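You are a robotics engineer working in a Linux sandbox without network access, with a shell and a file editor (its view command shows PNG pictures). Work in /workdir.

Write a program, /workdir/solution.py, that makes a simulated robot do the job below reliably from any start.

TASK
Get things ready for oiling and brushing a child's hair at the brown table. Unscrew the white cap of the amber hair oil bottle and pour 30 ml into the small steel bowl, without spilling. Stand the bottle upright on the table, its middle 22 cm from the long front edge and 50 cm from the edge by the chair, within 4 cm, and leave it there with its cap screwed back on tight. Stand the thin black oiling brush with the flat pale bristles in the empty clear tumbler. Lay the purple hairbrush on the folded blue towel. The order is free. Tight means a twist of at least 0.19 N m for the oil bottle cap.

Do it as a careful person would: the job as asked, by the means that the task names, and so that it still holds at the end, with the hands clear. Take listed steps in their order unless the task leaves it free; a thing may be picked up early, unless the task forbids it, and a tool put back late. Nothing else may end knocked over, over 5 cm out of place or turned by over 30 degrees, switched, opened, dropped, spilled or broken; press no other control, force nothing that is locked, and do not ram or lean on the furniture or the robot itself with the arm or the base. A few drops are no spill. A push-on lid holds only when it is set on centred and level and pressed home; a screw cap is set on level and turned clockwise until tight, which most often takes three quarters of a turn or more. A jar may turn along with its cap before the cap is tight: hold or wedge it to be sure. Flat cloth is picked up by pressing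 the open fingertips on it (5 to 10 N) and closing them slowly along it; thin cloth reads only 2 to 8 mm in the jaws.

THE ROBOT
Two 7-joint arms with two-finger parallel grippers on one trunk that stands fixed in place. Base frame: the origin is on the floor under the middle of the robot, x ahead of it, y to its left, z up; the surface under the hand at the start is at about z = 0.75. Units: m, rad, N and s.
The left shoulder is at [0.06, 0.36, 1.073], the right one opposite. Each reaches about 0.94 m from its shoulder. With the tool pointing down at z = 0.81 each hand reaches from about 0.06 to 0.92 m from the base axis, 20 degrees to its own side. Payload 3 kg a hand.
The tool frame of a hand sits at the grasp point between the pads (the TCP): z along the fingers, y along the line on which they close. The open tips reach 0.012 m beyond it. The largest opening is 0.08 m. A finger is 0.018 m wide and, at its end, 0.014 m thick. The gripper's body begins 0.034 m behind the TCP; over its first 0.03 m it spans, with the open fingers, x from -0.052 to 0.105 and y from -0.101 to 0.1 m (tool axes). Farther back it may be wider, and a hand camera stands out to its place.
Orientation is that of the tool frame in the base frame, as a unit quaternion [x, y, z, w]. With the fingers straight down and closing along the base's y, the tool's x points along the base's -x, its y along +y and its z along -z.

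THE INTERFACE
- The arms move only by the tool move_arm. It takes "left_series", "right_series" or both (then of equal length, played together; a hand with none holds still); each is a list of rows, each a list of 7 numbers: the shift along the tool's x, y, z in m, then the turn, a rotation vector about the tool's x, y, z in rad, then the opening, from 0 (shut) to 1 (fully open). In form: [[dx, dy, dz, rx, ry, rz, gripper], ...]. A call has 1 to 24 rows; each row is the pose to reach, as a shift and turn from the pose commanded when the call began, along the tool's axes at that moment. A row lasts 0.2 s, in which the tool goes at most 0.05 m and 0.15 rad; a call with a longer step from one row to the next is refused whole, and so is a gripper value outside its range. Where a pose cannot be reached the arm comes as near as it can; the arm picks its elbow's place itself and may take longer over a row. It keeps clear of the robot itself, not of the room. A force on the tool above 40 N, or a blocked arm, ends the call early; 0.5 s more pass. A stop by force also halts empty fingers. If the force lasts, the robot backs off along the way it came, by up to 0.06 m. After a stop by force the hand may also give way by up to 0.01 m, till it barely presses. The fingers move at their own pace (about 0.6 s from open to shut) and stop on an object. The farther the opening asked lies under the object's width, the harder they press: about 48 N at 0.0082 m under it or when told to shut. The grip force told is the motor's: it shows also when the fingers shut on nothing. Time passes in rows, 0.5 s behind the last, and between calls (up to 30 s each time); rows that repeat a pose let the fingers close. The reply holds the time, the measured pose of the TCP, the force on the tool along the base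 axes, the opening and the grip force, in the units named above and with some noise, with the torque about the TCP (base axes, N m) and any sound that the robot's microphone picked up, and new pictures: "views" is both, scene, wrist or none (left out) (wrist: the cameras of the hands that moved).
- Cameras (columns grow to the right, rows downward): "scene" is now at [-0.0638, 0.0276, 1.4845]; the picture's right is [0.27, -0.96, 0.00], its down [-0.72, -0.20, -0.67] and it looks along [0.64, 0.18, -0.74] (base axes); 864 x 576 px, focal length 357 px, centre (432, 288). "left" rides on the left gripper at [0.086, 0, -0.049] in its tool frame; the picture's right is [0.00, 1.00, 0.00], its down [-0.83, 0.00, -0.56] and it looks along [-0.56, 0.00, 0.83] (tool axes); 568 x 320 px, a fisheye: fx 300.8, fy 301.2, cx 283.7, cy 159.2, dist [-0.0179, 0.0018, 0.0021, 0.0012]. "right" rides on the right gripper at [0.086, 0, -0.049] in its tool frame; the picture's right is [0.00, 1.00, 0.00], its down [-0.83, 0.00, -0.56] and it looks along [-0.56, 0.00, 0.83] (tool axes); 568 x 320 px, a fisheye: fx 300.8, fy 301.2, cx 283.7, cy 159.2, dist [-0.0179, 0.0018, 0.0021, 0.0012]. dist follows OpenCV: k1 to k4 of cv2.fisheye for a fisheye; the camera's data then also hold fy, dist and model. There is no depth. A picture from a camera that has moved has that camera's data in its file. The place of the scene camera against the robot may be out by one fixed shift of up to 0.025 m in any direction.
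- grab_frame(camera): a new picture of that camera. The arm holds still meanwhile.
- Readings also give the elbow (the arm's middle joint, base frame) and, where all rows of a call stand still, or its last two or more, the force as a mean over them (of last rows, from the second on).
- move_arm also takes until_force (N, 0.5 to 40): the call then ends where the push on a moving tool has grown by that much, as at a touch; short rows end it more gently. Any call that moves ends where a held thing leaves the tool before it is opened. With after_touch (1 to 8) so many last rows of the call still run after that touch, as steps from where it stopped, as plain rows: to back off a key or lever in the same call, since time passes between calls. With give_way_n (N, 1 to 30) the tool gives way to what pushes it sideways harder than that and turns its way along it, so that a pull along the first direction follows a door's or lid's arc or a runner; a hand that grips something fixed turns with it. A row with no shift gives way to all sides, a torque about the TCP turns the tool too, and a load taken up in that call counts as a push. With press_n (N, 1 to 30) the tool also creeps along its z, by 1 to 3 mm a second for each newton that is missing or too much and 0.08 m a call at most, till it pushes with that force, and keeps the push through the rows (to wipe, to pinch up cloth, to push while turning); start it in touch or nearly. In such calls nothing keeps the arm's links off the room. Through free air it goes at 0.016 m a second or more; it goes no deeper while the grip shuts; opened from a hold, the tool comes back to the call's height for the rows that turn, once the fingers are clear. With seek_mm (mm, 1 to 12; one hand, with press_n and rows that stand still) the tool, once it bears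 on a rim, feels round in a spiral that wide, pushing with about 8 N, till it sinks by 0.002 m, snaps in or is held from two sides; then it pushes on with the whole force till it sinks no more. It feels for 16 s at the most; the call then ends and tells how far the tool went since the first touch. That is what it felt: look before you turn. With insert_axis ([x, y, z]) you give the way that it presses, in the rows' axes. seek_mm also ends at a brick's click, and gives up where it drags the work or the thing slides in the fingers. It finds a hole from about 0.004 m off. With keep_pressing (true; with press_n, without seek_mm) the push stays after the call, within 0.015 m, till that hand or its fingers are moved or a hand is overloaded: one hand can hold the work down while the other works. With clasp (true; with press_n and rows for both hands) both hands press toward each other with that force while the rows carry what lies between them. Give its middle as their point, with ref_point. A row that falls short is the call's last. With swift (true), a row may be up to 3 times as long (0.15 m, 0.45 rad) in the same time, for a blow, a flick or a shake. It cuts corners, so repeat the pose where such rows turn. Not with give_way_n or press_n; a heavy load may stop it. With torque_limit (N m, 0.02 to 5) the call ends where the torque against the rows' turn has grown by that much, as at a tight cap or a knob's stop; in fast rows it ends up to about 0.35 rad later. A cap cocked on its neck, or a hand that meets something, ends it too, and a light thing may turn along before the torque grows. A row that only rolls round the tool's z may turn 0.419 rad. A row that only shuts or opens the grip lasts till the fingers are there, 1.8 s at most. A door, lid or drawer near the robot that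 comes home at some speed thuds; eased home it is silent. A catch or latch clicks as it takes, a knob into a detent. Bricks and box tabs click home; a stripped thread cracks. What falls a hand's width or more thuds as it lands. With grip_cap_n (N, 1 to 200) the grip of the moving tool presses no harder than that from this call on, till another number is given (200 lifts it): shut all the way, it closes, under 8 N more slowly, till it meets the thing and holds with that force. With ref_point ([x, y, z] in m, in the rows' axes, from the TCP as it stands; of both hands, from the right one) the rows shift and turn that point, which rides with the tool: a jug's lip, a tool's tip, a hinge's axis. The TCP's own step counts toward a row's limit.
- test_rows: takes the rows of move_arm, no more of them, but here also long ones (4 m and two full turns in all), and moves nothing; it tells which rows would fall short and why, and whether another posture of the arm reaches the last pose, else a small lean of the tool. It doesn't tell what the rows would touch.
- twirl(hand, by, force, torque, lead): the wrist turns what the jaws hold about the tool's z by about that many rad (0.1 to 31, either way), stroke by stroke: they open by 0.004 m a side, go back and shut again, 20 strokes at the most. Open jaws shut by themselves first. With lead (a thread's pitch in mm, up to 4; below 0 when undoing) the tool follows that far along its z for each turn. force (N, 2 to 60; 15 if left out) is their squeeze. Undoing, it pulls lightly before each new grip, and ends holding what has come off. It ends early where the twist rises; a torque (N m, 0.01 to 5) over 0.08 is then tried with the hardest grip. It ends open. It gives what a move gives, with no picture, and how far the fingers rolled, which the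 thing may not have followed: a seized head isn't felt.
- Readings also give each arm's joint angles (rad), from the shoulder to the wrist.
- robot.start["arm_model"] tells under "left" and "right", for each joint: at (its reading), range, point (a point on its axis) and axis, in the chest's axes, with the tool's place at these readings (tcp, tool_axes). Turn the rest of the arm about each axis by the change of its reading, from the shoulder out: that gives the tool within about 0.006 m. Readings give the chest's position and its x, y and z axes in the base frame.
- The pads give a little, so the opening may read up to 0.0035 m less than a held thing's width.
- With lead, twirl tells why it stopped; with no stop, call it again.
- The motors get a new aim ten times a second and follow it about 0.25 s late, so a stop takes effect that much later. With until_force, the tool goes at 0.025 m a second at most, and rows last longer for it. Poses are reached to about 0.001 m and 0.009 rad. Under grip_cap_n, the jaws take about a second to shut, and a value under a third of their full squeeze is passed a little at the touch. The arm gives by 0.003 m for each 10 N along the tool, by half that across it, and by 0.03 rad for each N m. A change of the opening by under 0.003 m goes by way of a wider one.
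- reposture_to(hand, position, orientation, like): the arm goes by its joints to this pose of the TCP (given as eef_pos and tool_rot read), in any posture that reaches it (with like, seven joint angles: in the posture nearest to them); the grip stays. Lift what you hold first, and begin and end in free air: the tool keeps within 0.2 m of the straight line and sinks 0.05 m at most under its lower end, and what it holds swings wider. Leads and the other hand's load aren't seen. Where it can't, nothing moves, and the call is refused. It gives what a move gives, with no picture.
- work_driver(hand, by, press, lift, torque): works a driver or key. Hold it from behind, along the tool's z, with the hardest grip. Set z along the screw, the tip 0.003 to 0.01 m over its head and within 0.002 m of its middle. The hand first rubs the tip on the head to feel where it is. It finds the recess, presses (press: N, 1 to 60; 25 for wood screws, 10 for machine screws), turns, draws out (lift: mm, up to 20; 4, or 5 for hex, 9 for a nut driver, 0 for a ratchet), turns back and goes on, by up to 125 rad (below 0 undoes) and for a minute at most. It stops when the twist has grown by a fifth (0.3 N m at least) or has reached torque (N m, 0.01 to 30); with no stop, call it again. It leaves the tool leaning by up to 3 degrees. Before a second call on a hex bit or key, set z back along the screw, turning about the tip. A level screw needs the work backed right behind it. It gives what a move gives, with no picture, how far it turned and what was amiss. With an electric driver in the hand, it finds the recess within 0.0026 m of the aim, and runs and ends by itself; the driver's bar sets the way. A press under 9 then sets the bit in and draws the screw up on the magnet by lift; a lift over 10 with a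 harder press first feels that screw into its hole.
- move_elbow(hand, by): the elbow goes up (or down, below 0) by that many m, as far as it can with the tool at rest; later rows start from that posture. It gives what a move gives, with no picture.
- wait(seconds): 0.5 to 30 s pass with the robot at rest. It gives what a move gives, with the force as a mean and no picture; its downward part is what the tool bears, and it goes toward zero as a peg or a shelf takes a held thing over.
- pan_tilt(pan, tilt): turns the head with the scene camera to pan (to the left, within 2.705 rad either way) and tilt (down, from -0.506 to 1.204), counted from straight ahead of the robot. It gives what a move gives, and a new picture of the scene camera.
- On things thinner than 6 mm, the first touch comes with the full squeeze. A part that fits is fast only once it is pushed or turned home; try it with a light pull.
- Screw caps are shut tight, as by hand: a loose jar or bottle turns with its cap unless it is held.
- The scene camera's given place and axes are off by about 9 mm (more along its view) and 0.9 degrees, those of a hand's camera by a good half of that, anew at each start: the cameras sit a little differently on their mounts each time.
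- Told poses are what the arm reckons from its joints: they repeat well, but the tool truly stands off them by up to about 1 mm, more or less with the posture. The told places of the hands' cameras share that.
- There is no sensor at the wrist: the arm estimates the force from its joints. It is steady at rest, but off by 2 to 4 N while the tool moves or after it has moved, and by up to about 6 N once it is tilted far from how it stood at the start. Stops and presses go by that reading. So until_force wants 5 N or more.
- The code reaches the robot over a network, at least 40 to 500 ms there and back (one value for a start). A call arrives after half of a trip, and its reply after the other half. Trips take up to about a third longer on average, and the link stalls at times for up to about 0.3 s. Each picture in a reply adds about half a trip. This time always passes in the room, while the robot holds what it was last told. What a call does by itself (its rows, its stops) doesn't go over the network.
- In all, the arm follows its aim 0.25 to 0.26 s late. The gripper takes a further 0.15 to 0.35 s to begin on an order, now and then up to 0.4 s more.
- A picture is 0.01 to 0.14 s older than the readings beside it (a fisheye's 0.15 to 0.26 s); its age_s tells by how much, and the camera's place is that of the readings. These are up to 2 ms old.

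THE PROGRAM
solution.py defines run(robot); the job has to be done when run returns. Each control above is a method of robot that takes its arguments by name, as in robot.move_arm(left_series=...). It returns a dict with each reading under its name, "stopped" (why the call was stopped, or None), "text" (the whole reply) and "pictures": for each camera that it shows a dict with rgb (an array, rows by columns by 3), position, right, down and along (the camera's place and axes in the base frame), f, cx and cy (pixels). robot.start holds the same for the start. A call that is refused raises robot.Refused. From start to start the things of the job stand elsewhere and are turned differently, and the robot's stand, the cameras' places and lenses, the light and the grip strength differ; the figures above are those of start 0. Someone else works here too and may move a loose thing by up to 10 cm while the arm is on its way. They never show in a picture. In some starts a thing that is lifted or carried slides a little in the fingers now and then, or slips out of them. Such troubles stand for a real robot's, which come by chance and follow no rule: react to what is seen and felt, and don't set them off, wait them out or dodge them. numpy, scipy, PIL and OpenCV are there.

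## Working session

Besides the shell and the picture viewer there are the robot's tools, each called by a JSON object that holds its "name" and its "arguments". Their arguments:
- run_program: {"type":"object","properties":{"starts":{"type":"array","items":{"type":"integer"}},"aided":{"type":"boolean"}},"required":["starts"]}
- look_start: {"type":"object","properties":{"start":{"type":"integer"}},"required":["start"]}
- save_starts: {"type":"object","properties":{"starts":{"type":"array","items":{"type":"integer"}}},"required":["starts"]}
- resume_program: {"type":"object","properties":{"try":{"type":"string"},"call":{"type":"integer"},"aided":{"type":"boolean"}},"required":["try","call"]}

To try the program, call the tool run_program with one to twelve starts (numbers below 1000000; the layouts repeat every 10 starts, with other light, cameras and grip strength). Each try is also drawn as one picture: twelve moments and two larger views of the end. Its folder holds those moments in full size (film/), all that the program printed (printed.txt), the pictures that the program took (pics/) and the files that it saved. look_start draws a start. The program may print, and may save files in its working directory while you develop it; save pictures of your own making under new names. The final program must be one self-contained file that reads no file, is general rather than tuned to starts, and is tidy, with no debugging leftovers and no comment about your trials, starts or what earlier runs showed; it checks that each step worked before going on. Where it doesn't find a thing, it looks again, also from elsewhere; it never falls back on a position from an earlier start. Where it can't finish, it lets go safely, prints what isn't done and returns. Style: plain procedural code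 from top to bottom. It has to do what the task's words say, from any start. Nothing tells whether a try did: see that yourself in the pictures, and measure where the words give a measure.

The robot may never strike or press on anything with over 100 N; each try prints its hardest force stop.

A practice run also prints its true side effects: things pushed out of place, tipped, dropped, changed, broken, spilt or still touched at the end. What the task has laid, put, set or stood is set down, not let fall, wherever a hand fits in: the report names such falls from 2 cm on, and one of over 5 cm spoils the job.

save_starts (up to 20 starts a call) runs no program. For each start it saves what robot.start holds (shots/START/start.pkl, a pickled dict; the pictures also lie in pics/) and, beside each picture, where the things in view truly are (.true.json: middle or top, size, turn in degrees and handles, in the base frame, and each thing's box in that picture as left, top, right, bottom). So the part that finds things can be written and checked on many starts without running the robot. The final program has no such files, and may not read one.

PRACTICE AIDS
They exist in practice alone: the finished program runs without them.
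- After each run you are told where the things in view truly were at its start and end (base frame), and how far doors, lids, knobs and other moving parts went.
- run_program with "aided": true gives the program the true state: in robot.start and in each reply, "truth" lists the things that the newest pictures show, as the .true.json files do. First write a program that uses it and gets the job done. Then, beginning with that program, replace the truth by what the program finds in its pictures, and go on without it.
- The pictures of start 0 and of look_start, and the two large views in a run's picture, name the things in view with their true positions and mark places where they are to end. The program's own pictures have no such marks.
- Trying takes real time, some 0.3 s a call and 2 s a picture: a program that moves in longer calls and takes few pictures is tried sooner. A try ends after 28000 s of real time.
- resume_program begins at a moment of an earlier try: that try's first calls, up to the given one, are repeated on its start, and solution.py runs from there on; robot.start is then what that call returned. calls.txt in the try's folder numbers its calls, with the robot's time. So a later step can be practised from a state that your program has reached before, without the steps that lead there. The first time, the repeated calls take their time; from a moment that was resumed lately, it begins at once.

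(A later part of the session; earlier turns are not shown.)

```bash
cd /workdir && cat src/f_look.py src/g_brush.py
```

```text
# ---------------------------------------------------------------- looking

# Poses (x, y, z, heading, pitch) of the left and the right hand for the survey.
SURVEY = [((0.40, 0.25, 1.06, 180, 80), (0.40, -0.25, 1.06, 180, 80)),
          ((0.50, 0.24, 1.04, 130, 100), (0.50, -0.22, 1.04, 230, 100)),
          ((0.60, 0.30, 1.06, 90, 62), (0.55, -0.32, 1.06, 270, 65)),
          ((0.68, 0.20, 1.08, 20, 62), (0.66, -0.16, 1.08, 340, 62)),
          ((0.70, 0.10, 1.08, 100, 70), (0.48, -0.30, 1.05, 200, 75))]


def look(robot, *hands):
    """Lets the hands settle and gives their cameras' views."""
    reply = note(robot.move_arm(**{hand + '_series': [[0] * 6 + [GRIP[hand]]] for hand in hands}, views='wrist'))
    return [make_view(hand, reply['pictures'][hand], reply) for hand in hands]


def look_around(robot, hands, attempt):
    """Views of the whole table, from other places at each attempt."""
    shift = toward(120 * attempt, 0.04 * min(attempt, 1))
    views = []
    for hand in hands:
        if holding(hand):
            raise Trouble(f'the {hand} hand is not free')
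        GRIP[hand] = 1.0
        rise(robot, hand, 1.04)
    for stop in SURVEY:
        move(robot, {hand: (np.array(spot[:3]) + shift, tool(*spot[3:]))
                     for hand, spot in zip(HANDS, stop) if hand in hands})
        views += look(robot, *hands)
    for hand in hands:
        park(robot, hand)
    return views


def survey(robot, attempt):
    """Notes where the things are that are still to be handled."""
    views = look_around(robot, HANDS, attempt)
    if 'cameras' not in DONE and calibrate(views):
        DONE.add('cameras')
    for name in ('table', 'towel', 'hairbrush', 'tumbler', 'oiling brush', 'bowl', 'bottle'):
        if name not in DONE:
            find(views, name)
    PLACES.pop('fallen bottle', None)
    if 'bottle' not in PLACES:
        find(views, 'fallen bottle')


def bare_spot(views, near, reach, length=0.0):
    """A spot within reach of a place, away from the things, with bare wood round it and so far ahead of it."""
    cells = grid(near, reach + 0.2, 0.005)
    wood = cv2.blur(fused(views, 'wood', cells, TABLE)[..., 0], (5, 5))
    wood = cv2.erode(wood, np.ones((13 + round(length / 0.005), 13)), anchor=(6, 6))[40:-40, 40:-40].ravel()
    spots = cells[40:-40, 40:-40].reshape(-1, 2)
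    room = np.linalg.norm(spots[:, None] - solid_points('cap')[:, :2], axis=2).min(1)
    return spots[np.argmax(wood + 10 * np.minimum(room, 0.12) - 2 * np.linalg.norm(spots - near, axis=1))]


def need(*names):
    for name in names:
        if name not in PLACES:
            raise Trouble(f'the {name} is not to be seen')


def look_again(robot, hand, name):
    """Notes where a hand's camera shows a thing now; tells whether it has stayed where it was."""
    views = look(robot, hand)
    if name == 'towel':
        hide_hairbrush(views[0])
    before = PLACES[name]
    (near, near_score), (far, far_score) = (match(views, name, before, half, lift_of(name, -0.04))
                                            for half in (0.012, 0.14))
    place, score = (far, far_score) if far_score > near_score + 0.05 else (near, near_score)
    if score < looks(name)[1]:
        raise Trouble(f'the {name} is no longer to be seen')
    PLACES[name], VIEWS[name] = place, views[0]
    turn = wrapped(2 * (place[2] - before[2])) / 2 if name == 'towel' else wrapped(place[2] - before[2])
    return np.linalg.norm(place[:2] - before[:2]) < 0.015 and abs(turn) < 10




# ---------------------------------------------------------------- the brushes

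HAIRBRUSH_PITCH = 80        # the hand leans so that its camera stays above the towel


def grasp_pose(name, along, turn, height):
    """The pose for gripping a lying thing from above, so far along it from its middle."""
    heading = PLACES[name][2]
    place = lifted(PLACES[name], height + lift_of(name, along)) + toward(heading, along)
    return place, tool(heading + turn, HAIRBRUSH_PITCH if name == 'hairbrush' else 90)


def grasp_options(name, grasps, height, opening):
    options = []
    for cost, hand, along, turn in grasps:
        place, axes = grasp_pose(name, along, turn, height)
        gap = min(clearance(place, axes, opening, name),
                  clearance(*grasp_pose(name, along / 3, turn, height + 0.09), opening, name))
        if gap > 0.005:
            options.append((cost - 100 * gap, hand, [(lifted(place, CRUISE), axes), (place, axes)], (hand, along, turn)))
    return options


def pick_up(robot, name, grasps, height, opening, widths, forces):
    """Picks a lying thing up with the best of the grasps (cost, hand, along, turn); gives all but its cost."""
    for _ in range(4):
        hand, along, turn = choose(robot, grasp_options(name, grasps, height, opening), 'the ' + name)
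        GRIP[hand] = opening
        travel(robot, hand, *grasp_pose(name, along, turn, height + 0.17))
        if look_again(robot, hand, name):
            go(robot, hand, *grasp_pose(name, along / 3, turn, height + 0.09))
            if look_again(robot, hand, name):
                break
        park(robot, hand)
    else:
        raise Trouble(f'the {name} does not stay in its place')
    go(robot, hand, *grasp_pose(name, along, turn, height + 0.09))
    go(robot, hand, *grasp_pose(name, along, turn, height + 0.05))
    place, axes = grasp_pose(name, along, turn, height)
    propped = lift_of(name) > 0
    if lower(robot, hand, place, axes, place[2] + (0.03 if propped else 0.005)):
        go(robot, hand, pose(hand)[0] + (0.006 if propped else 0.001) * UP)
    take(robot, hand, name, widths, forces)
    rise(robot, hand, place[2] + 0.04, speed=0.3)
    rise(robot, hand, 0.94, speed=0.6)
    del PLACES[name]
    return hand, along, turn


def on_towel(along, turn, height):
    """The pose in which the held hairbrush lies lengthwise over the middle of the towel."""
    heading = PLACES['towel'][2] + turn
    return lifted(PLACES['towel'], height) + toward(heading, along), tool(heading, HAIRBRUSH_PITCH)


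def hairbrush_is_laid():
    ends = PLACES['hairbrush'][:2] + turned([(-0.06, 0), (0.07, 0)], PLACES['hairbrush'][2])
    return over_towel(ends, 0.015).all()


def carry_hairbrush(robot):
    """Takes the hairbrush from where it lies to the middle of the towel."""
    hands = HANDS if PLACES['towel'][1] < 0.22 else ['left']
    grasps = [(abs(along + 0.05) * 20 + abs(turn - 180) / 250 + (hand == 'right') * 2, hand, along, turn)
              for hand in hands for along in (-0.035, -0.05, -0.065, -0.08, -0.095) for turn in (180, 0)]
    hand, along, flip = pick_up(robot, 'hairbrush', grasps, 0.7655, 0.6, (0.016, 0.036), [200])
    along *= np.cos(np.radians(flip))
    options = [(wrist_strain(hand, *on_towel(along, turn, 0.81)), hand,
                [on_towel(along, turn, 0.94), on_towel(along, turn, 0.81)], turn) for turn in (0, 180)]
    turn = choose(robot, options, 'the towel')
    travel(robot, hand, *on_towel(along, turn, 0.87), 0.94, speed=0.7)
    if towel_misfit(look(robot, hand)[0]) > 0.002:
        raise Trouble('the towel is no longer where it was')
    if not lower(robot, hand, *on_towel(along, turn, 0.8), 0.845):
        raise Trouble('the hairbrush has not met the towel')
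    set_grip(robot, hand, 0.6)
    rise(robot, hand, 0.92, speed=0.7)
    go(robot, hand, *on_towel(0.02, turn, 1.04))
    PLACES['hairbrush'] = PLACES['towel'] + (0, 0, turn + flip)
    look_again(robot, hand, 'towel')
    look_again(robot, hand, 'hairbrush')
    park(robot, hand)


def lay_hairbrush(robot):
    need('hairbrush', 'towel')
    if not hairbrush_is_laid():
        carry_hairbrush(robot)
    if not hairbrush_is_laid():
        raise Trouble('the hairbrush does not lie on the towel')
    DONE.update(('hairbrush', 'towel'))


def watch_tumbler(robot, hand):
    """Holds a camera over the tumbler, off to its own side, and finds the tumbler with it."""
    options = []
    for cost, turn in enumerate((60, 80, 40, 100, 20)):
        heading = bearing(hand, PLACES['tumbler']) - SIDE[hand] * turn
        spot = lifted(PLACES['tumbler'], 1.05) - toward(heading, 0.18), tool(heading, 42)
        options.append((cost, hand, [spot], spot))
    travel(robot, hand, *choose(robot, options, 'look into the tumbler'), 1.05)
    look_again(robot, hand, 'tumbler')


def in_tumbler(tip, heading, height):
    """The pose that holds the oiling brush nearly upright in the tumbler, its tip at this height."""
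    axes = tool(heading, 20)
    return lifted(PLACES['tumbler'], height) - toward(heading, 0.008) - axes @ tip, axes


def pick_oiling_brush(robot, hands):
    grasps = [(abs(along + 0.06) * 50 + abs(turn - 180) / 5 + (hand == 'left') * 8, hand, along, turn)
              for hand in hands for along in (-0.06, -0.05, -0.07) for turn in range(150, 211, 10)]
    return pick_up(robot, 'oiling brush', grasps, 0.7625, 0.4, (0.004, 0.02), [7, 20])


def shift_oiling_brush(robot):
    """Lays the oiling brush on a bare spot between the arms, pointing ahead, where either hand can take it."""
    travel(robot, 'left', np.array([0.48, 0.08, 1.06]), tool(100), 1.06)
    spot = bare_spot(look(robot, 'left'), (0.43, -0.06), 0.12, 0.13)
    park(robot, 'left')
    hand, along, _ = pick_oiling_brush(robot, HANDS)
    travel(robot, hand, lifted(spot, 0.8), tool(180), speed=0.6)
    lower(robot, hand, lifted(spot, 0.761), None, 0.78)
    set_grip(robot, hand, 0.4)
    PLACES['oiling brush'] = np.r_[spot - (along, 0), 0]
    park(robot, hand)


def carry_oiling_brush(robot):
    """Takes the oiling brush from where it lies into the tumbler, while the other hand watches."""
    hands = [hand for hand in HANDS if np.hypot(*from_shoulder(hand, PLACES['tumbler'])) < 0.865]
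    try:
        hand, along, _ = pick_oiling_brush(robot, hands)
    except NoWay:
        shift_oiling_brush(robot)
        hand, along, _ = pick_oiling_brush(robot, hands)
    tip = np.array([along - 0.0845, 0, 0.008])
    rise(robot, hand, 1.04, speed=0.6)
    go(robot, hand, np.array([0.5, 0.33 * SIDE[hand], 1.04]), tool(-110 * SIDE[hand], 80), speed=0.7)
    for _ in range(4):
        watch_tumbler(robot, OTHER[hand])
        VIEWS['empty tumbler'] = VIEWS['tumbler']
        options = []
        for cost, turn in enumerate((60, 75, 45, 90, 30, 105)):
            heading = bearing(hand, PLACES['tumbler']) - SIDE[hand] * turn
            poses = [in_tumbler(tip, heading, height) for height in (0.92, 0.76)]
            gap = clearance(*poses[1], 0.5, 'tumbler')
            if gap > 0.005:
                options.append((cost - 200 * gap, hand, poses, heading))
        heading = choose(robot, options, 'the tumbler')
        go(robot, hand, *in_tumbler(tip, heading, 0.92), speed=0.7)
        go(robot, hand, *in_tumbler(tip, heading, 0.87), speed=0.5)
        if look_again(robot, OTHER[hand], 'tumbler'):
            go(robot, hand, *in_tumbler(tip, heading, 0.865), speed=0.5)
            go(robot, hand, *in_tumbler(tip, heading, 0.81), touch=6)
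            if match(look(robot, OTHER[hand]), 'tumbler', PLACES['tumbler'], 0.003)[1] > 0.45:
                break
        rise(robot, hand, 1.06, speed=0.5)
    else:
        raise Trouble('the tumbler does not stay in its place')
    lower(robot, hand, *in_tumbler(tip, heading, 0.758), in_tumbler(tip, heading, 0.785)[0][2])
    set_grip(robot, hand, 0.5)
    place, axes = pose(hand)
    go(robot, hand, place - 0.05 * axes[:, 2], speed=0.4)
    park(robot, hand)


def stand_oiling_brush(robot):
    need('tumbler')
    if 'oiling brush' in PLACES or 'empty tumbler' not in VIEWS:
        need('oiling brush')
        carry_oiling_brush(robot)
    empty = VIEWS['empty tumbler']
    travel(robot, empty['hand'], empty['tcp'], empty['tool'], 1.05)
    stayed = look_again(robot, empty['hand'], 'tumbler')
    park(robot, empty['hand'])
    if not stayed or darkened(empty, VIEWS['tumbler']) < 0.04:
        raise Trouble('the oiling brush does not stand in the tumbler')
    PLACES['standing brush'] = PLACES['tumbler']
    DONE.update(('oiling brush', 'tumbler'))
```

```bash
cd /workdir && cat src/b_cam.py src/c_find.py
```

```text
# ---------------------------------------------------------------- cameras

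def ramp(values, none, full):
    return np.clip((values - none) / (full - none), 0, 1).astype(np.float32)


def softened(errors):
    """Errors shrunk so that gross ones count little in a least-squares fit."""
    return np.sign(errors) * np.sqrt(np.log1p(errors ** 2))


def above_surroundings(values, spread):
    """How far values lie above the median round them; this takes out glare and shadow."""
    coded = np.clip(values * 127 / spread + 128, 0, 255).astype(np.uint8)
    return values - (cv2.medianBlur(coded, 121) - 127.5) * spread / 127


def make_view(hand, picture, readings):
    """A hand camera's picture with its told pose, its lens and its maps of the telling colours."""
    rgb = np.ascontiguousarray(picture['rgb']).astype(np.float32)
    logs = np.log(cv2.GaussianBlur(rgb, (0, 0), 0.7) + 10)
    red, blue = logs[..., 0] - logs[..., 1], logs[..., 2] - logs[..., 1]
    light = logs.mean(2) - np.median(logs[:230].mean(2))
    grey = ramp(np.abs(red), 0.17, 0.07) * ramp(np.abs(blue + 0.03), 0.25, 0.15)
    lighter, redder = above_surroundings(light, 2.0), above_surroundings(red, 0.5)
    axes = np.array([picture['right'], picture['down'], picture['along']]).T
    return dict(hand=hand, rgb=rgb, opening=readings[hand + '_opening'],
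                tcp=np.array(readings[hand + '_eef_pos'], float),
                tool=Rot.from_quat(readings[hand + '_tool_rot']).as_matrix(),
                told_at=np.array(picture['position'], float), told_axes=Rot.from_matrix(axes).as_matrix(),
                focal=np.array([picture['f'], picture['fy']]),
                centre=np.array([picture['cx'], picture['cy']]), dist=np.array(picture['dist'], float),
                light=light, grey=grey, pale=ramp(light, -0.1, 0.8) * ramp(red, 0.25, 0.12),
                black=grey * ramp(redder, -0.02, -0.09) * ramp(lighter, 0.45, 0.2),
                white=ramp(lighter, 0.15, 0.6) * ramp(red, 0.25, 0.12), hollow=ramp(light, -0.3, -1.3),
                purple=ramp(red, 0.05, 0.2) * ramp(blue, 0.1, 0.4),
                blue=ramp(red, -0.04, -0.16) * ramp(blue, 0.1, 0.25),
                amber=ramp(red, 0.28, 0.44) * ramp(blue, -0.28, -0.55),
                wood=ramp(red, 0.08, 0.15) * ramp(blue, -0.5, -0.35) * ramp(light, 0.7, 0.4),
                oil=-blue - 0.7 * red, hidden=np.zeros_like(light))


def hide_hairbrush(view):
    """Marks the part of a view that the hairbrush covers as telling nothing."""
    purple = cv2.morphologyEx((view['purple'] > 0.5).astype(np.uint8), cv2.MORPH_OPEN, np.ones((3, 3)))
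    if purple.any():
        cv2.fillConvexPoly(view['hidden'], cv2.convexHull(cv2.findNonZero(purple)), 1.0)
        view['hidden'] = cv2.dilate(view['hidden'], np.ones((11, 11)))


def camera_pose(view, mount=None):
    """Place and axes of the camera, corrected for how it sits on its mount."""
    mount = MOUNT[view['hand']] if mount is None else mount
    axes = view['told_axes']
    return view['told_at'] + axes @ mount[:3], axes @ Rot.from_rotvec(mount[3:]).as_matrix()


def lens_factor(view, angle):
    a2, k = angle * angle, view['dist']
    return 1 + a2 * (k[0] + a2 * (k[1] + a2 * (k[2] + a2 * k[3])))


def project(view, points, mount=None):
    """Pixels of base-frame points."""
    at, axes = camera_pose(view, mount)
    local = (np.asarray(points) - at) @ axes
    off_axis = np.hypot(local[..., 0], local[..., 1]) + 1e-12
    angle = np.arctan2(off_axis, local[..., 2])
    scale = angle * lens_factor(view, np.minimum(angle, 1.3)) / off_axis
    return view['centre'] + view['focal'] * local[..., :2] * scale[..., None]


def mark(view, kind, point):
    """Fills one of a view's maps in a small disc round a base-frame point."""
    cv2.circle(view[kind], project(view, point).astype(int).tolist(), 20, 1, -1)


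def sample(image, pixels):
    """Values of an image at sub-pixel places."""
    flat = np.asarray(pixels, np.float32).reshape(-1, 2)
    padded = np.resize(flat, (len(flat) // 1024 + 1, 1024, 2))
    values = cv2.remap(image, padded, None, cv2.INTER_LINEAR, borderMode=cv2.BORDER_REPLICATE)
    return values.reshape(-1, *image.shape[2:])[:len(flat)].reshape(pixels.shape[:-1] + image.shape[2:])


def in_picture(view, pixels):
    return ((pixels > 2) & (pixels < np.array(view['rgb'].shape[1::-1]) - 3)).all(-1)


def finger_corners(view):
    """Base-frame places of the corners where the black pads meet the grey fingers."""
    side = view['opening'] / 2 + 0.00985
    return view['tcp'] + np.array([[0.009, -side, -0.00406], [0.009, side, -0.00406]]) @ view['tool'].T


def in_sight(view, pixels):
    """Inside the picture and not behind the hand's own fingers."""
    (left, row), (right, _) = project(view, finger_corners(view))
    u, below = pixels[..., 0], pixels[..., 1] - row
    outside = np.maximum(left - u, u - right)
    return in_picture(view, pixels) & ~((below > -45) & (outside > -54) & (outside < 65 + 1.2 * below))


def grid(centre, half, cell):
    """Square-celled grid of base x (rows) and y (columns) round a centre."""
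    counts = np.round(np.broadcast_to(half, 2) / cell)
    xs, ys = (centre[i] + np.arange(-counts[i], counts[i] + 1) * cell for i in (0, 1))
    return np.stack(np.meshgrid(xs, ys, indexing='ij'), -1)


def lifted(xy, z):
    xy = np.asarray(xy, float)[..., :2]
    return np.concatenate([xy, np.broadcast_to(z, xy.shape[:-1])[..., None]], -1)


def plan_view(view, kind, cells, z):
    """One of a view's maps laid onto the level plane at height z, and how well it is seen there."""
    points = lifted(cells, z)
    pixels = project(view, points)
    rays = camera_pose(view)[0] - points
    steepness = rays[..., 2] / np.linalg.norm(rays, axis=-1)
    seen = in_sight(view, pixels) * (1 - sample(view['hidden'], pixels))
    return sample(view[kind], pixels), seen * ramp(steepness, 0.45, 1.0) ** 2


def peak_offset(three):
    """Sub-sample place of a peak from the three values round it."""
    return 0.5 * (three[0] - three[2]) / np.minimum(three[0] - 2 * three[1] + three[2], -1e-9)


def best_match(image, patch):
    """Sub-pixel row and column of a patch's best place in an image, its score and its sharpness."""
    score = cv2.matchTemplate(image, patch, cv2.TM_CCOEFF_NORMED)
    contrast = cv2.matchTemplate(image, patch, cv2.TM_CCOEFF)
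    r, c = np.unravel_index((score * (contrast > contrast.max() / 2)).argmax(), score.shape)
    if not (0 < r < score.shape[0] - 1 and 0 < c < score.shape[1] - 1):
        return None, 0, 0
    near = score[r - 1:r + 2, c - 1:c + 2]
    twist = (near[0, 0] + near[2, 2] - near[0, 2] - near[2, 0]) / 4
    bend = -np.array([[np.diff(near[:, 1], 2)[0], twist], [twist, np.diff(near[1], 2)[0]]])
    slope = np.array([near[2, 1] - near[0, 1], near[1, 2] - near[1, 0]]) / 2
    sharpness = np.linalg.eigvalsh(bend)[0]
    if sharpness < 0.01:
        return None, 0, 0
    return np.array([r, c]) + np.linalg.solve(bend, slope), score[r, c], sharpness


def see_finger_corners(views):
    """Pixels of the two finger corners in one camera's views, or None."""
    steady = np.median([view['rgb'].mean(2) for view in views], axis=0).astype(np.float32)
    down, across = np.mgrid[-8:9, -8:9]
    found = []
    for side, guess in zip((1, -1), project(views[0], finger_corners(views[0]))):
        inside_pad = np.minimum(0.927 * side * across + 0.375 * down, 0.809 * side * across - 0.588 * down)
        u, v = np.round(guess).astype(int) - 50
        place, score, _ = best_match(steady[v:v + 101, u:u + 101], ramp(inside_pad, 1, -1))
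        if score < 0.8:
            return None
        found.append(place[::-1] + (u + 8, v + 8))
    return np.array(found) if abs(found[0][1] - found[1][1]) < 12 else None


def match_views(views, reach):
    """Pairs of rays, in their cameras' axes, to the same small marks on the table."""
    cell, half = 0.0015, 8
    span = half + reach
    cells = grid((0.6, 0.0), (0.3, 0.55), cell)
    maps = []
    for view in views:
        light, weight = plan_view(view, 'light', cells, TABLE)
        seen = cv2.erode((weight > 0.2).astype(np.uint8), np.ones((2 * span + 1,) * 2), borderValue=0)
        maps.append((light - cv2.GaussianBlur(light, (0, 0), 6), seen))
    poses = [camera_pose(view) for view in views]
    index, rays = [], []
    for i, (first, seen) in enumerate(maps):
        corners = cv2.goodFeaturesToTrack(first, 200, 0.002, 8, mask=seen, blockSize=9)
        for c, r in [] if corners is None else corners[:, 0].astype(int):
            for j, (second, also_seen) in enumerate(maps):
                if j == i or not also_seen[r, c]:
                    continue
                place, score, sharpness = best_match(second[r - span:r + span + 1, c - span:c + span + 1],
                                                     first[r - half:r + half + 1, c - half:c + half + 1])
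                if score > 0.8 and sharpness > 0.035:
                    spots = cells[r, c], cells[r, c] + (place - reach) * cell
                    index.append((i, j))
                    rays.append([(lifted(spot, TABLE) - poses[k][0]) @ poses[k][1]
                                 for k, spot in zip((i, j), spots)])
    return np.array(index, int).reshape(-1, 2), np.array(rays).reshape(-1, 2, 3)


def calibrate(views):
    """Finds how the cameras sit on the hands, from the fingers and from marks seen in several views."""
    own = {hand: [view for view in views if view['hand'] == hand] for hand in HANDS}
    corners = {hand: see_finger_corners(own[hand]) for hand in HANDS}

    def misfit(x):
        mounts = dict(zip(HANDS, x.reshape(2, 6)))
        poses = [camera_pose(view, mounts[view['hand']]) for view in views]
        at, axes = (np.array(part)[index] for part in zip(*poses))
        ways = np.einsum('nsij,nsj->nsi', axes, rays)
        slope = ways[..., :2] / ways[..., 2:]
        spots = at[..., :2] + slope * (TABLE - at[..., 2:])
        gap, parallax = spots[:, 0] - spots[:, 1], slope[:, 0] - slope[:, 1]
        size = np.linalg.norm(parallax, axis=1) + 1e-9
        across = (gap[:, 0] * parallax[:, 1] - gap[:, 1] * parallax[:, 0]) / size
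        along = (gap * parallax).sum(1) / size + 0.002 * size
        marks = np.r_[across, along * 0.001 / np.hypot(0.001, 0.006 * size)] / 0.001
        parts = [softened(marks) * np.sqrt(100 / (len(index) + 100)), x / 0.007]
        for hand in HANDS:
            if corners[hand] is not None:
                pixels = [project(view, finger_corners(view), mounts[hand]) for view in own[hand]]
                parts.append((np.mean(pixels, axis=0) - corners[hand]).ravel() / 0.5)
        return np.concatenate(parts)

    index, rays = np.zeros((0, 2), int), np.zeros((0, 2, 3))
    for reach in (None, 8, 4):
        if reach:
            index, rays = match_views(views, reach)
        fit = least_squares(misfit, np.r_[MOUNT['left'], MOUNT['right']], x_scale=0.005, max_nfev=40)
        MOUNT.update(zip(HANDS, fit.x.reshape(2, 6)))
    return len(index) > 100 and all(corners[hand] is not None for hand in HANDS)


# ---------------------------------------------------------------- finding things on the table

def sides(xs, half_widths, inset=0.0, count=12):
    """Points along both sides of a shape that is symmetric about its x axis."""
    x = np.linspace(xs[0], xs[-1], count)
    y = np.interp(x, xs, half_widths) - inset
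    return np.r_[np.c_[x, y], np.c_[x, -y]]


def box(x0, x1, half_width, count=8):
    ends = sides([-half_width, half_width], [(x1 - x0) / 2] * 2, count=count)[:, ::-1] + ((x0 + x1) / 2, 0)
    return np.r_[sides([x0, x1], [half_width] * 2, count=count), ends]


def ring(radius, count=32):
    angles = np.arange(count) * 2 * np.pi / count
    return radius * np.c_[np.cos(angles), np.sin(angles)]


def corner(inset):
    """Points along the table's front and right edges, as seen from the bottle's place on it."""
    return np.r_[np.c_[np.full(40, inset), np.linspace(0.03, 0.9, 40)],
                 np.c_[np.linspace(0.03, 0.45, 40), np.full(40, inset)]] - BOTTLE_PLACE


HANDLE = [-0.105, -0.07, -0.02, 0.005], [0.0125, 0.014, 0.0115, 0.027]
PADDLE = [0.02, 0.055, 0.10], [0.03, 0.034, 0.027]
TAIL = [-0.08, 0.02, 0.043, 0.052], [0.003, 0.006, 0.017, 0.017]
CAP_DISC = np.r_[ring(0.004, 8), ring(0.009, 16)]

# For each thing: the headings to try, the least score that counts as found, and what it looks
# like from above: (colour map, height, points in its own axes, weight).  Its x points to its head.
LOOKS = {
    'table': (np.arange(-12, 13, 2), 0.4, [
        ('wood', TABLE, corner(0.004), 0.5), ('wood', TABLE, corner(0.02), 0.5),
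        ('wood', TABLE, corner(-0.004), -0.5), ('wood', TABLE, corner(-0.02), -0.5)]),
    'towel': (np.arange(0, 180, 10), 0.5, [
        ('blue', 0.8, box(-0.09, 0.09, 0.06), 0.5), ('blue', 0.8, box(-0.11, 0.11, 0.08), 0.5),
        ('blue', 0.8, box(-0.125, 0.125, 0.094), -0.3), ('blue', 0.8, box(-0.145, 0.145, 0.114), -0.3)]),
    'hairbrush': (np.arange(0, 360, 6), 0.45, [
        ('purple', 0.763, sides(*HANDLE, 0.003), 0.7), ('purple', 0.763, sides(*HANDLE, -0.003), -0.7),
        ('purple', 0.763, sides(*PADDLE, 0.003), 0.15), ('purple', 0.763, sides(*PADDLE, -0.004), -0.15),
        ('purple', 0.763, np.array([[-0.113, 0.0]]), 0.15), ('purple', 0.763, np.array([[-0.121, 0.0]]), -0.15)]),
    'oiling brush': (np.arange(0, 360, 5), 0.35, [
        ('white', 0.754, box(0.059, 0.081, 0.014, 4), 0.3), ('white', 0.754, box(0.053, 0.087, 0.02, 4), -0.3),
        ('black', 0.754, sides(*TAIL, 0.0025), 0.7), ('black', 0.754, sides(*TAIL, -0.003), -0.7)]),
    'bottle': ([0], 0.57, [
        ('amber', 0.845, ring(0.019), 0.7), ('amber', 0.845, ring(0.028), -0.5),
        ('pale', 0.878, ring(0.009), 0.6), ('pale', 0.878, ring(0.018), -0.4)]),
    'open bottle': ([0], 0.42, [
        ('amber', 0.845, ring(0.019), 0.8), ('amber', 0.845, ring(0.028), -0.6), ('hollow', 0.872, ring(0.004), 0.2)]),
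    'cap': ([0], 0.4, [
        ('grey', 0.768, CAP_DISC, 1.0), ('grey', 0.765, ring(0.022), -0.8),
        ('white', 0.768, CAP_DISC, 0.3), ('white', 0.765, ring(0.022), -0.6)]),
    'fallen bottle': (np.arange(0, 360, 8), 0.45, [
        ('amber', 0.772, box(0.02, 0.035, 0.016, 4), 0.4), ('amber', 0.772, box(-0.057, -0.052, 0.016, 4), 0.2),
        ('amber', 0.772, box(-0.068, 0.06, 0.028), -0.5),
        ('pale', 0.772, box(0.051, 0.065, 0.008, 4), 0.4), ('pale', 0.772, box(0.042, 0.075, 0.018, 4), -0.4)]),
    'bowl': ([0], 0.45, [
        ('grey', 0.788, ring(0.037), 0.6), ('grey', 0.788, ring(0.02), 0.4), ('grey', 0.788, ring(0.045), -0.6),
        ('grey', 0.788, ring(0.055), -0.4)]),
    'tumbler': ([0], 0.55, None),
}
TOWEL_THICKNESS = 0.055


def looks(name):
    return LOOKS['open bottle' if name == 'bottle' and 'cap' not in DONE else name]


def turned(points, heading):
    c, s = np.cos(np.radians(heading)), np.sin(np.radians(heading))
    x, y = np.moveaxis(np.asarray(points, float)[..., :2], -1, 0)
    return np.stack([c * x - s * y, s * x + c * y], -1)


def toward(heading, distance=1.0):
    return lifted(turned((distance, 0), heading), 0)


def wrapped(angle):
    return (angle + 180) % 360 - 180


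def fused(views, kind, cells, z):
    """The views' joint map of one colour on a level plane, times how surely it is seen; and that."""
    maps, weights = (np.array(part) for part in zip(*[plan_view(view, kind, cells, z) for view in views]))
    sure = np.minimum(weights.sum(0) / 0.05, 1)
    mean = (maps * weights).sum(0) / (weights.sum(0) + 1e-6)
    return cv2.GaussianBlur(np.dstack([mean * sure, sure]).astype(np.float32), (0, 0), 0.8)


def best_place(views, layers, centre, half, headings, cell, stride):
    """Slides and turns a thing's look over an area; gives the best place and its score."""
    edge = int(max(np.linalg.norm(layer[2], axis=1).max() for layer in layers) / cell) + 2
    cells = grid(centre, np.asarray(half) + edge * cell, cell)
    rows, columns = np.array(cells.shape[:2]) - 2 * edge
    maps = {key: fused(views, key[0], cells, key[1]) for key in {layer[:2] for layer in layers}}
    best = None, -np.inf
    for heading in headings:
        score = 0
        for kind, z, points, weight in layers:
            starts = np.round(turned(points, heading) / cell).astype(int) + edge
            total = sum(maps[kind, z][r:r + rows:stride, c:c + columns:stride] for r, c in starts)
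            doubt = 0.15 * (len(points) - total[..., 1])
            score = score + weight * (total[..., 0] + doubt * (weight < 0)) / (total[..., 1] + doubt)
        r, c = np.unravel_index(score.argmax(), score.shape)
        if score[r, c] > best[1]:
            best = np.r_[cells[edge + r * stride, edge + c * stride], heading], score[r, c]
    return best


def match(views, name, centre=(0.58, 0.0), half=(0.4, 0.72), lift=0.0):
    """The place and heading in an area at which a thing fits the views best, and its score."""
    if name == 'tumbler':
        return match_tumbler(views, centre, half)
    headings = looks(name)[0]
    layers = [(kind, z + lift, points, weight) for kind, z, points, weight in looks(name)[2]]
    cell = 0.004 if name in ('table', 'towel') else 0.002
    place, _ = best_place(views, layers, centre, half, headings, cell, 2)
    near = np.unique(place[2] + np.ptp(headings[:2]) * np.linspace(-1, 1, 13))
    return best_place(views, layers, place, 5 * cell, near, cell / 2, 1)


def match_tumbler(views, centre, half):
    """The clear tumbler shows from above as a thin dark ring: its rim."""
    cell, size = 0.001, 39
    cells = grid(centre, np.asarray(half) + 0.045, cell)
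    scores = []
    for view in views:
        light, weight = plan_view(view, 'light', cells, 0.842)
        light = cv2.GaussianBlur(light, (0, 0), 0.8)
        score = np.zeros_like(light)
        for way in ring(1.0, 36)[:18]:
            r, c = np.round(3.4 * way).astype(int)
            beside = np.minimum(np.roll(light, (r, c), (0, 1)), np.roll(light, (-r, -c), (0, 1)))
            line = cv2.dilate(ramp(beside - light, 0.02, 0.15) * (weight > 0.2), np.ones((3, 3)))
            r, c = np.round(size * way).astype(int)
            score += np.roll(line, (r, c), (0, 1)) + np.roll(line, (-r, -c), (0, 1))
        scores.append(cv2.dilate(score / 36, np.ones((3, 3))))
    joint = cv2.GaussianBlur(np.sort(scores, axis=0)[-2:].mean(0), (0, 0), 1.0)
    best = np.unravel_index(joint.argmax(), joint.shape)
    return np.r_[cells[best], 0.0], joint[best]


def find(views, name):
    """Notes where on the table the views show a thing; tells whether they do."""
    area = ((0.58, 0.0), (0.25, 0.3)) if name == 'table' else ()
    lifts = np.linspace(0, TOWEL_THICKNESS, 3) if name == 'hairbrush' else [0.0]
    place, score = max((match(views, name, *area, lift=lift) for lift in lifts), key=lambda found: found[1])
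    PLACES.pop(name, None)
    if score > looks(name)[1]:
        PLACES[name] = place
    return name in PLACES


def over_towel(points, margin=0.0):
    offsets = turned(points[..., :2] - PLACES['towel'][:2], -PLACES['towel'][2])
    return (np.abs(offsets) < np.array([0.119, 0.088]) - margin).all(-1)


def towel_misfit(view):
    """The area (m2) in which a view past the held hairbrush disagrees with the towel's noted place."""
    hide_hairbrush(view)
    cells = grid(PLACES['towel'], 0.2, 0.002)
    blue, weight = plan_view(view, 'blue', cells, 0.8)
    wrong = np.where(blue > 0.5, ~over_towel(cells, -0.018), over_towel(cells, 0.018))
    return (wrong & (weight > 0.01)).sum() * 0.002 ** 2


def lift_of(name, along=0.0):
    """How high the towel props up the hairbrush, so far along it, when it lies wholly or partly on it."""
    if name != 'hairbrush' or 'towel' not in PLACES:
        return 0.0
    steps, balance = np.arange(-0.115, 0.116, 0.005), 0.02
    propped = steps[over_towel(PLACES[name][:2] + steps[:, None] * turned((1, 0), PLACES[name][2]), 0.008)]
    if len(propped) == 0:
        return 0.0
    edge = propped[np.abs(propped - balance).argmin()]
    foot = -0.115 * np.sign(edge - balance)
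    return TOWEL_THICKNESS * (1.0 if abs(edge - balance) < 0.003 else (along - foot) / (edge - foot))


def darkened(before, after):
    """The share of the tumbler's inside that has grown darker between two views from one place."""
    cells = grid(PLACES['tumbler'], 0.028, 0.001)
    old, new = (cv2.GaussianBlur(plan_view(view, 'light', cells, 0.815)[0], (0, 0), 1.0) for view in (before, after))
    return (old - new > 0.15).mean()
```

```bash
cd /workdir && cat src/d_fit.py; cat dev.py devlog.py ed.py dl.sh show.py; ls; ls runs 2>/dev/null | tail -20
```

```text
# ---------------------------------------------------------------- fitting round things closely

# Profiles (height along the axis, radius) and the colour map that each part shows up in.
SHOULDER = 'amber', [(0.078, 0.0213), (0.094, 0.0213), (0.099, 0.0203), (0.102, 0.018), (0.105, 0.0125)]
MOUTH = 'hollow', [(0.1215, 0), (0.1215, 0.0081), (0.122, 0.0081), (0.122, 0)]
CAP = 'pale', [(0.108, 0), (0.108, 0.012), (0.129, 0.012), (0.13, 0.011), (0.13, 0)]
BOWL_WALL = np.array([(0.002, 0.008), (0.002, 0.02), (0.006, 0.026), (0.012, 0.029), (0.02, 0.0325), (0.03, 0.037)])


def outline(profile, eye):
    """Points of a turned part on its outline as seen from eye, and their outward directions."""
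    corners = np.array(profile, float)
    line = np.concatenate([np.linspace(a, b, int(np.linalg.norm(b - a) / 0.003) + 1, endpoint=False)
                           for a, b in zip(corners, corners[1:])] + [corners[-1:]])
    middle, step = (line[1:] + line[:-1]) / 2, np.diff(line, axis=0)
    step /= np.linalg.norm(step, axis=1, keepdims=True)
    spokes = ring(1.0, 72)
    points = lifted(middle[:, 1, None, None] * spokes, middle[:, :1])
    normals = lifted(step[:, 0, None, None] * spokes, -step[:, 1:])
    facing = ((eye - points) * normals).sum(-1)
    found = []
    for axis, other in ((0, lifted(line[1:, 1, None, None] * spokes, line[1:, :1])), (1, None)):
        beyond = np.roll(facing, -1, axis)
        share = (np.abs(facing) / (np.abs(facing) + np.abs(beyond) + 1e-12))[..., None]
        flips = facing * beyond < 0
        if axis == 0:
            flips[-1] = False
        else:
            other = points + share * (np.roll(points, -1, 1) - points)
        found.append((other[flips], (normals + share * (np.roll(normals, -1, axis) - normals))[flips]))
    points, ways = (np.concatenate(part) for part in zip(*found))
    return points, ways / np.linalg.norm(ways, axis=1, keepdims=True)


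def find_edges(view, kind, points, ways, reach):
    """Where the picture has the edges that are expected at these points: pixels, normals, found."""
    pixels = project(view, points)
    normals = (project(view, points + 0.0005 * ways) - pixels) / 0.0005
    scale = np.linalg.norm(normals, axis=1)
    normals /= scale[:, None]
    span = np.maximum(scale * reach, 2.0)
    steps = np.arange(-2 * int(span.max()) - 6, 2 * int(span.max()) + 7) / 2
    lines = pixels[:, None] + steps[:, None] * normals[:, None]
    beside = normals[:, None, ::-1] * (1, -1)
    colour = sum(sample(view['rgb'], lines + k * beside) for k in (-1, 0, 1)) / 3
    shows = sample(view[kind], lines)
    strength = (np.linalg.norm(colour[:, 6:-4] - colour[:, 4:-6], axis=-1)
                + np.linalg.norm(colour[:, 7:-3] - colour[:, 3:-7], axis=-1))
    drop = shows[:, :-10] - shows[:, 10:]
    rating = np.sqrt(strength) * np.clip(drop, 0, 0.5) * (np.abs(steps[5:-5]) <= span[:, None])
    rows, best = np.arange(len(points)), np.clip(rating.argmax(1), 1, rating.shape[1] - 2)
    offset = steps[5 + best] + np.clip(peak_offset([strength[rows, best + k] for k in (-1, 0, 1)]), -1, 1) / 2
    found = (drop[rows, best] > 0.25) & (strength[rows, best] > 6)
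    return pixels + offset[:, None] * normals, normals, found


def fit_round(views, parts, base, axes, freedom, reaches=(0.006, 0.003, 0.0015, 0.001)):
    """Moves a round thing until its outline lies on the edges in the pictures.

    Its axis is the z of axes, through base.  Freedom tells how far it may be off, in shifts along
    and turns (rad) about these axes.  Gives the new base and axes and the share of the outline found.
    """
    def moved(x):
        turn = axes @ Rot.from_rotvec(x[3:] * freedom[3:]).as_matrix()
        return base + axes @ (x[:3] * freedom[:3]) + (axes - turn) @ middle, turn

    def gaps(x):
        at, turn = moved(x)
        return np.concatenate([((project(view, at + points @ turn.T) - edges) * normals).sum(1)
                               for view, points, edges, normals in marks])

    freedom, x = np.array(freedom, float), np.zeros(6)
    middle = np.mean([corner[0] for _, profile in parts for corner in profile]) * UP
    for reach in reaches:
        at, turn = moved(x)
        marks, expected = [], 1
        for view in views:
            for kind, profile in parts:
                points, ways = outline(profile, (camera_pose(view)[0] - at) @ turn)
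                shown = in_picture(view, project(view, at + points @ turn.T))
                if shown.any():
                    points, ways = points[shown], ways[shown]
                    edges, normals, found = find_edges(view, kind, at + points @ turn.T, ways @ turn.T, reach)
                    marks.append((view, points[found], edges[found], normals[found]))
                    expected += len(points)
        if sum(len(mark[1]) for mark in marks) < 12:
            return base, axes, 0.0
        slack = 0.6 + reach / 0.002
        x = least_squares(lambda x: np.r_[softened(gaps(x) / slack) * slack / 2, x], x).x
    return *moved(x), (np.abs(gaps(x)) < 1.5).sum() / expected


def arc(view, centre, middle, half):
    """Level directions on an arc round a centre; its middle is counted from the side far from the camera."""
    away = centre[:2] - camera_pose(view)[0][:2]
    return turned((1, 0), np.degrees(np.arctan2(away[1], away[0])) + middle + np.linspace(-half, half, 51))


def fit_bowl(view, centre):
    """The bowl's middle, from the bright line of its near rim; None if that is not close by."""
    spokes = arc(view, centre, 180, 85)
    for half, cell in ((0.008, 0.0005), (0.001, 0.0001)):
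        places = grid(centre, half, cell).reshape(-1, 1, 2)
        rim, outside = (sample(view['light'], project(view, lifted(places + radius * spokes, 0.7875)))
                        for radius in (0.041, 0.043))
        score = np.clip(rim - outside, -0.3, 0.3).mean(1)
        centre = places[score.argmax(), 0]
    return centre if score.max() > 0.1 else None


def oil_in_bowl(view, centre):
    """The oil in the bowl in ml, from how far up the far wall its tint reaches."""
    seen_at = BOWL_WALL @ (0.8, 1)
    steps = np.arange(seen_at[0], seen_at[-1], 0.0002)
    height, radius = (np.interp(steps, seen_at, column) for column in BOWL_WALL.T)
    wall = lifted(centre + radius[:, None, None] * arc(view, centre, 0, 80), TABLE + height[:, None])
    tint = sample(view['oil'], project(view, wall)).mean(1)
    drop = np.convolve(tint, np.r_[-np.ones(15), 0, np.ones(15)] / 15, 'valid')
    volume = np.cumsum(np.pi * radius ** 2 * np.gradient(height)) * 1e6
    return volume[drop.argmax() + 15] if drop.max() > 0.018 else 0.0


def cap_edges(view, centre, axes):
    """The edges that a loose cap with these axes shows in a view: their offsets and their normals."""
    eye = (camera_pose(view)[0] - centre) @ axes
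    points, ways = outline([(-0.011, 0), *((z, 0.012) for z in np.linspace(-0.011, 0.011, 30)), (0.011, 0)], eye)
    spokes = lifted(ring(1.0, 48), 0)
    points = np.r_[points, 0.012 * spokes + np.sign(eye[2]) * 0.011 * UP] @ axes.T
    pixels = project(view, centre + points)
    normals = project(view, centre + points + 0.0005 * np.r_[ways, spokes] @ axes.T) - pixels
    return points, normals / np.linalg.norm(normals, axis=1, keepdims=True)


def fit_loose_cap(views, near):
    """How well a loose cap fits the views near a place; its middle; and its axis's heading if it lies on its side."""
    spots = grid(near, 0.025, 0.001).reshape(-1, 1, 2)
    grey = np.mean([sample(view['grey'], project(view, lifted(spots + ring(0.007, 12), 0.768)))
                    for view in views], axis=(0, 2))
    likely = np.argsort(np.linalg.norm(spots[:, 0] - near[:2], axis=1) - 0.05 * grey)[:300]
    places = np.concatenate([lifted(spots[likely], z) for z in (0.7595, 0.761, 0.7625)])
    logs = [np.log(cv2.GaussianBlur(view['rgb'], (0, 0), 0.8) + 10) for view in views]
    fits = []
    for heading in (None, *range(0, 180, 10)):
        axes = np.eye(3) if heading is None else np.c_[UP, np.cross(toward(heading), UP), toward(heading)]
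        score = 0
        for view, picture in zip(views, logs):
            points, normals = cap_edges(view, places.mean((0, 1)), axes)
            pixels = project(view, places + points)
            step = sample(picture, pixels + 1.5 * normals) - sample(picture, pixels - 1.5 * normals)
            score = score + ramp(np.linalg.norm(step, axis=-1), 0.1, 0.3).mean(1) / len(views)
        score *= np.tile(ramp(grey[likely], 0.3, 0.7), 3)
        fits.append((score.max(), np.r_[places[score.argmax(), 0, :2], 0], heading))
    return max(fits, key=lambda fit: fit[0])


def is_upturned(views, centre):
    """Whether a standing cap shows its shaded inside, where an upright one is evenly white."""
    def light(half, percent):
        top = lifted(grid(centre, half, 0.0005), 0.772)
        return np.mean([np.percentile(sample(view['light'], project(view, top)), percent) for view in views])

    return light(0.009, 95) - light(0.005, 30) > 0.33


def cap_candidates(views):
    """The places at which views of the whole table may show the loose cap, the likeliest first."""
    fits = []
    for _ in range(14):
        spot = lifted(match(views, 'cap', (0.56, 0.05), (0.25, 0.45))[0], 0.76)
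        showing = [view for view in views if in_sight(view, project(view, spot))]
        for view in showing:
            mark(view, 'hidden', spot)
        if showing and np.linalg.norm(spot[:2] - PLACES['bowl'][:2]) > 0.04:
            fits.append(fit_loose_cap(showing, spot))
    return [place for score, place, _ in sorted(fits, key=lambda fit: -fit[0]) if score > 0.6]
import pickle, time, sys, glob, os
from mont import mont
for f in sorted(glob.glob('/workdir/src/[a-d]_*.py')): exec(compile(open(f).read(),f,'exec'))
np.set_printoptions(precision=4,suppress=True,linewidth=200)
def zero(): MOUNT.update(left=np.zeros(6),right=np.zeros(6))
zero()
OLD=['runs/006_start0']+[f'runs/007_start{s}' for s in range(1,10)]
def load(d): return pickle.load(open(d+'/log.pkl','rb'))
def views(L,*tags):
    out=[]
    for l in L:
        if l['tag'] in tags or not tags:
            for c,p in l['pics'].items():
                if c=='scene': continue
                v=make_view(c,dict(p,rgb=cv2.imdecode(np.frombuffer(p['rgb'],np.uint8),1)),l['now']); v['tag']=l['tag']; v['truth']=l.get('all'); v['now']=l['now']; out.append(v)
    return out
def cal(d,L=None):
    f=d+'/mount.npy'; zero()
    if not os.path.exists(f): calibrate(views((L or load(d))[:10])); np.save(f,np.array([MOUNT[h] for h in HANDS]))
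    MOUNT.update(zip(HANDS,np.load(f)))
def bgr(a): return np.ascontiguousarray(np.clip(a[...,::-1],0,255).astype(np.uint8))
def dots(im,px,col=(0,255,0),k=1):
    for p in np.reshape(px,(-1,2)): cv2.circle(im,(int(round(((p[0]+.5)*k-.5)*8)),int(round(((p[1]+.5)*k-.5)*8))),8,col,-1,cv2.LINE_AA,3)


# ======== development logging (never part of the final file)
import pickle, sys, time
np.set_printoptions(precision=4, suppress=True, linewidth=220)
LOG, TRUTH, OUT = [], {}, open('dev.txt', 'w')
def say(*a):
    print('%6.1f' % NOW.get('clock', 0), *a, file=OUT, flush=True)
def caller(skip=('look', 'caller', 'mv', 'wrap', '<listcomp>', 'move', 'go', 'note', 'nt', 'rise', 'travel')):
    f, names = sys._getframe(1), []
    while f and f.f_code.co_name not in ('run', '_run') and len(names) < 2:
        if f.f_code.co_name not in skip: names.append(f.f_code.co_name)
        f = f.f_back
    return '<'.join(names)
_note, _make_view, _run = note, make_view, run
def nt(reply):
    for t in reply.get('truth') or []: TRUTH[t['name']] = t
    _note(reply)
    if reply.get('stopped'): say('STOP', caller(), reply['stopped'][:70], re.findall(r'rolled: \S+', reply['text']), NOW['left_eef_pos'], NOW['right_eef_pos'])
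    if 'sound' in reply.get('text', '').lower(): say('SOUND', [l for l in reply['text'].split('\n') if 'sound' in l.lower()])
    return reply
def mv(hand, picture, readings):
    v = _make_view(hand, picture, readings)
    LOG.append(dict(tag=caller(), pics={hand: dict(picture, rgb=cv2.imencode('.png', np.asarray(picture['rgb']))[1].tobytes())}, all=dict(TRUTH),
                    now={k: x for k, x in NOW.items() if k not in ('pictures', 'truth', 'text')}, places={k: x.copy() for k, x in PLACES.items()}))
    return v
note, make_view = nt, mv
NAMES = {'towel': 'folded hand towel', 'bottle': 'hair oil bottle', 'cap': 'oil bottle cap', 'bowl': 'steel oil bowl', 'laid hairbrush': 'hairbrush'}
def err(name, place):
    t = TRUTH.get(NAMES.get(name, name))
    return '' if t is None or place is None else 'err %s %.0f' % (np.round((place[:2] - t['centre'][:2]) * 1000, 1), wrapped(place[2] - t.get('yaw', 0)))
def spy(name, show):
    f = globals()[name]
    def wrap(*a, **k):
        t = time.process_time(); r = f(*a, **k); s = show(r, *a, **k)
        if s is not None: say('#%d' % (len(LOG) - 1), name, caller(), s, '' if time.process_time() - t < 1.5 else 'cpu %.1f' % (time.process_time() - t))
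        return r
    globals()[name] = wrap
def fit_err(r, views, parts, *a):
    t = TRUTH.get('oil bottle cap' if len(parts) == 1 else 'hair oil bottle')
    top = r[0] + 0.119 * r[1][:, 2]
    return '%s tilt %s q %.2f' % (top, np.round(np.degrees(r[1][:2, 2]), 1), r[2]) + ('' if t is None else ' err %s' % np.round((top - t['centre'] - (len(parts) > 1) * 0.058 * UP) * 1000, 1))
spy('match', lambda r, v, n, c=0, h=1, lift=0: None if 0.01 < np.max(h) < 0.02 or n == 'cap' else '%s %s %.2f %s' % (n, r[0], r[1], err(n, r[0])))
spy('fit_round', lambda r, *a: fit_err(r, *a) if r[2] > 0.3 else None)
spy('calibrate', lambda r, v: '%s %s' % (r, MOUNT))
spy('choose', lambda r, robot, o, w: '%s %s of %d' % (w, (r[0], angles('left', *r[:2]).round()) if isinstance(r, tuple) and isinstance(r[0], np.ndarray) else r, len(o)))
spy('fit_loose_cap', lambda r, *a: '%.2f %s %s %s' % (*r, err('cap', r[1])))
0 and spy('in_reach', lambda r, robot, hand, *g: None if r else '%s NO %s %s' % (hand, g[-1][0], angles(hand, *g[-1])))
spy('set_grip', lambda r, robot, hand, o, f=200: '%s %.2f -> %.4f %.1fN' % (hand, o, r, NOW[hand + '_grasp_force']) if o == 0 else None)
spy('read_oil', lambda r, robot: '%s tilt %.1f' % (r if r is None else round(r, 1), angles('right', *pose('right'))[1]))
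spy('lower', lambda r, robot, hand, p, a, h: '%s z %.4f aim %.4f' % (r, pose(hand)[0][2], p[2]))
spy('cap_slide', lambda r, robot: '%.4f' % r)
spy('darkened', lambda r, *a: '%.3f' % r)
spy('towel_misfit', lambda r, *a: '%.5f' % r)
spy('bare_spot', lambda r, *a: str(r))
_let_go = let_go
def let_go(robot):
    say('TROUBLE', sys.exc_info()[1]); _let_go(robot)
def run(robot):
    try: (globals().get('experiment') or _run)(robot)
    finally:
        say('END', DONE); pickle.dump(LOG, open('log.pkl', 'wb'))
_print = print
def print(*a, **k):
    if 'file' in k or 'done' in str(a[0]).lower(): _print(*a, **k)
    else: say('PRINT', *a)
def sub(f,a,b):
    f='/workdir/src/'+[x for x in __import__('os').listdir('/workdir/src') if x.startswith(f)][0]
    s=open(f).read(); assert s.count(a)==1,(f,a,s.count(a)); open(f,'w').write(s.replace(a,b))
def fn(f,name,new):
    import re,os
    f='/workdir/src/'+[x for x in os.listdir('/workdir/src') if x.startswith(f)][0]
    s=open(f).read(); m=re.search(r'^def '+name+r'\(.*?(?=^\S|\Z)',s,re.S|re.M); 
    body=re.search(r'^def '+name+r'\(.*\n(?:(?:[ \t].*)?\n)*',s,re.M); old=body.group(0); tail=len(old)-len(old.rstrip('\n'))
    open(f,'w').write(s.replace(old,(new.strip('\n')+'\n'*tail) if new.strip() else ''))
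#!/bin/sh
# short dev log of a run: dl.sh RUN [from-time]
awk -v t0=${2:-0} '$1>=t0' runs/$1*/dev.txt | sed -e 's/<genexpr><//; s/<[a-z_]*//; s/  */ /g; s/\[ /[/g; s/stopped in row //; s/the force on the tool changed by as much/touch/' | awk '{k=$2 $3; if(k==p && $3=="fit_round") next; p=k; print}' | cut -c1-${W:-150}
from dev import *
d=sys.argv[1] if '/' in sys.argv[1] else glob.glob('runs/'+sys.argv[1]+'*')[0]; L=load(d); cols=int(sys.argv[2]); ims=[]
for a in sys.argv[3:]:
    for i in (range(int(a.split('-')[0]),int(a.split('-')[1])+1) if '-' in a else [int(a)]):
        v=views([L[i]])[0]; im=bgr(v['rgb']); cv2.putText(im,'%d %s'%(i,v['tag'][:30]),(4,14),0,0.5,(0,255,0),1); ims.append(im)
mont(ims,cols=cols,w=min(568,1500//cols))
base.py
build.sh
capviews.pkl
dev.py
devlog.py
dl.sh
e1.py
e2.py
e3.py
ed.py
exp1.py
exp2.py
exp3.py
exp4.py
exp5.py
kin.py
mont.py
pics
runs
shots
show.py
solution.py
src
src_025
start0
summ.py
t1.py
t10.py
t11.py
t12.py
t13.py
t14.py
t15.py
t16.py
t17.py
t18.py
t19.py
t2.py
t20.py
t21.py
t22.py
t23.py
t24.py
t25.py
t26.py
t2b.py
t3.py
t30.py
t31.py
t32.py
t33.py
t34.py
t35.py
t36.py
t37.py
t4.py
t5.py
t6.py
t60.py
t61.py
t62.py
t63.py
t64.py
t65.py
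t7.py
t8.py
t9.py
tr.sh
v
v_cam.py
x1.py
x2.py
x3.py
x4.py
x5.py
x6.py
x7.py
x8.py
x9.py
020_start8
021_start6
022_start6
023_start8
024_start6
024_start8
024_start9
025_start10
025_start11
025_start16
025_start19
026_start19
027_start19
028_start19
029_start20
029_start21
029_start22
029_start23
029_start27
029_start28
```

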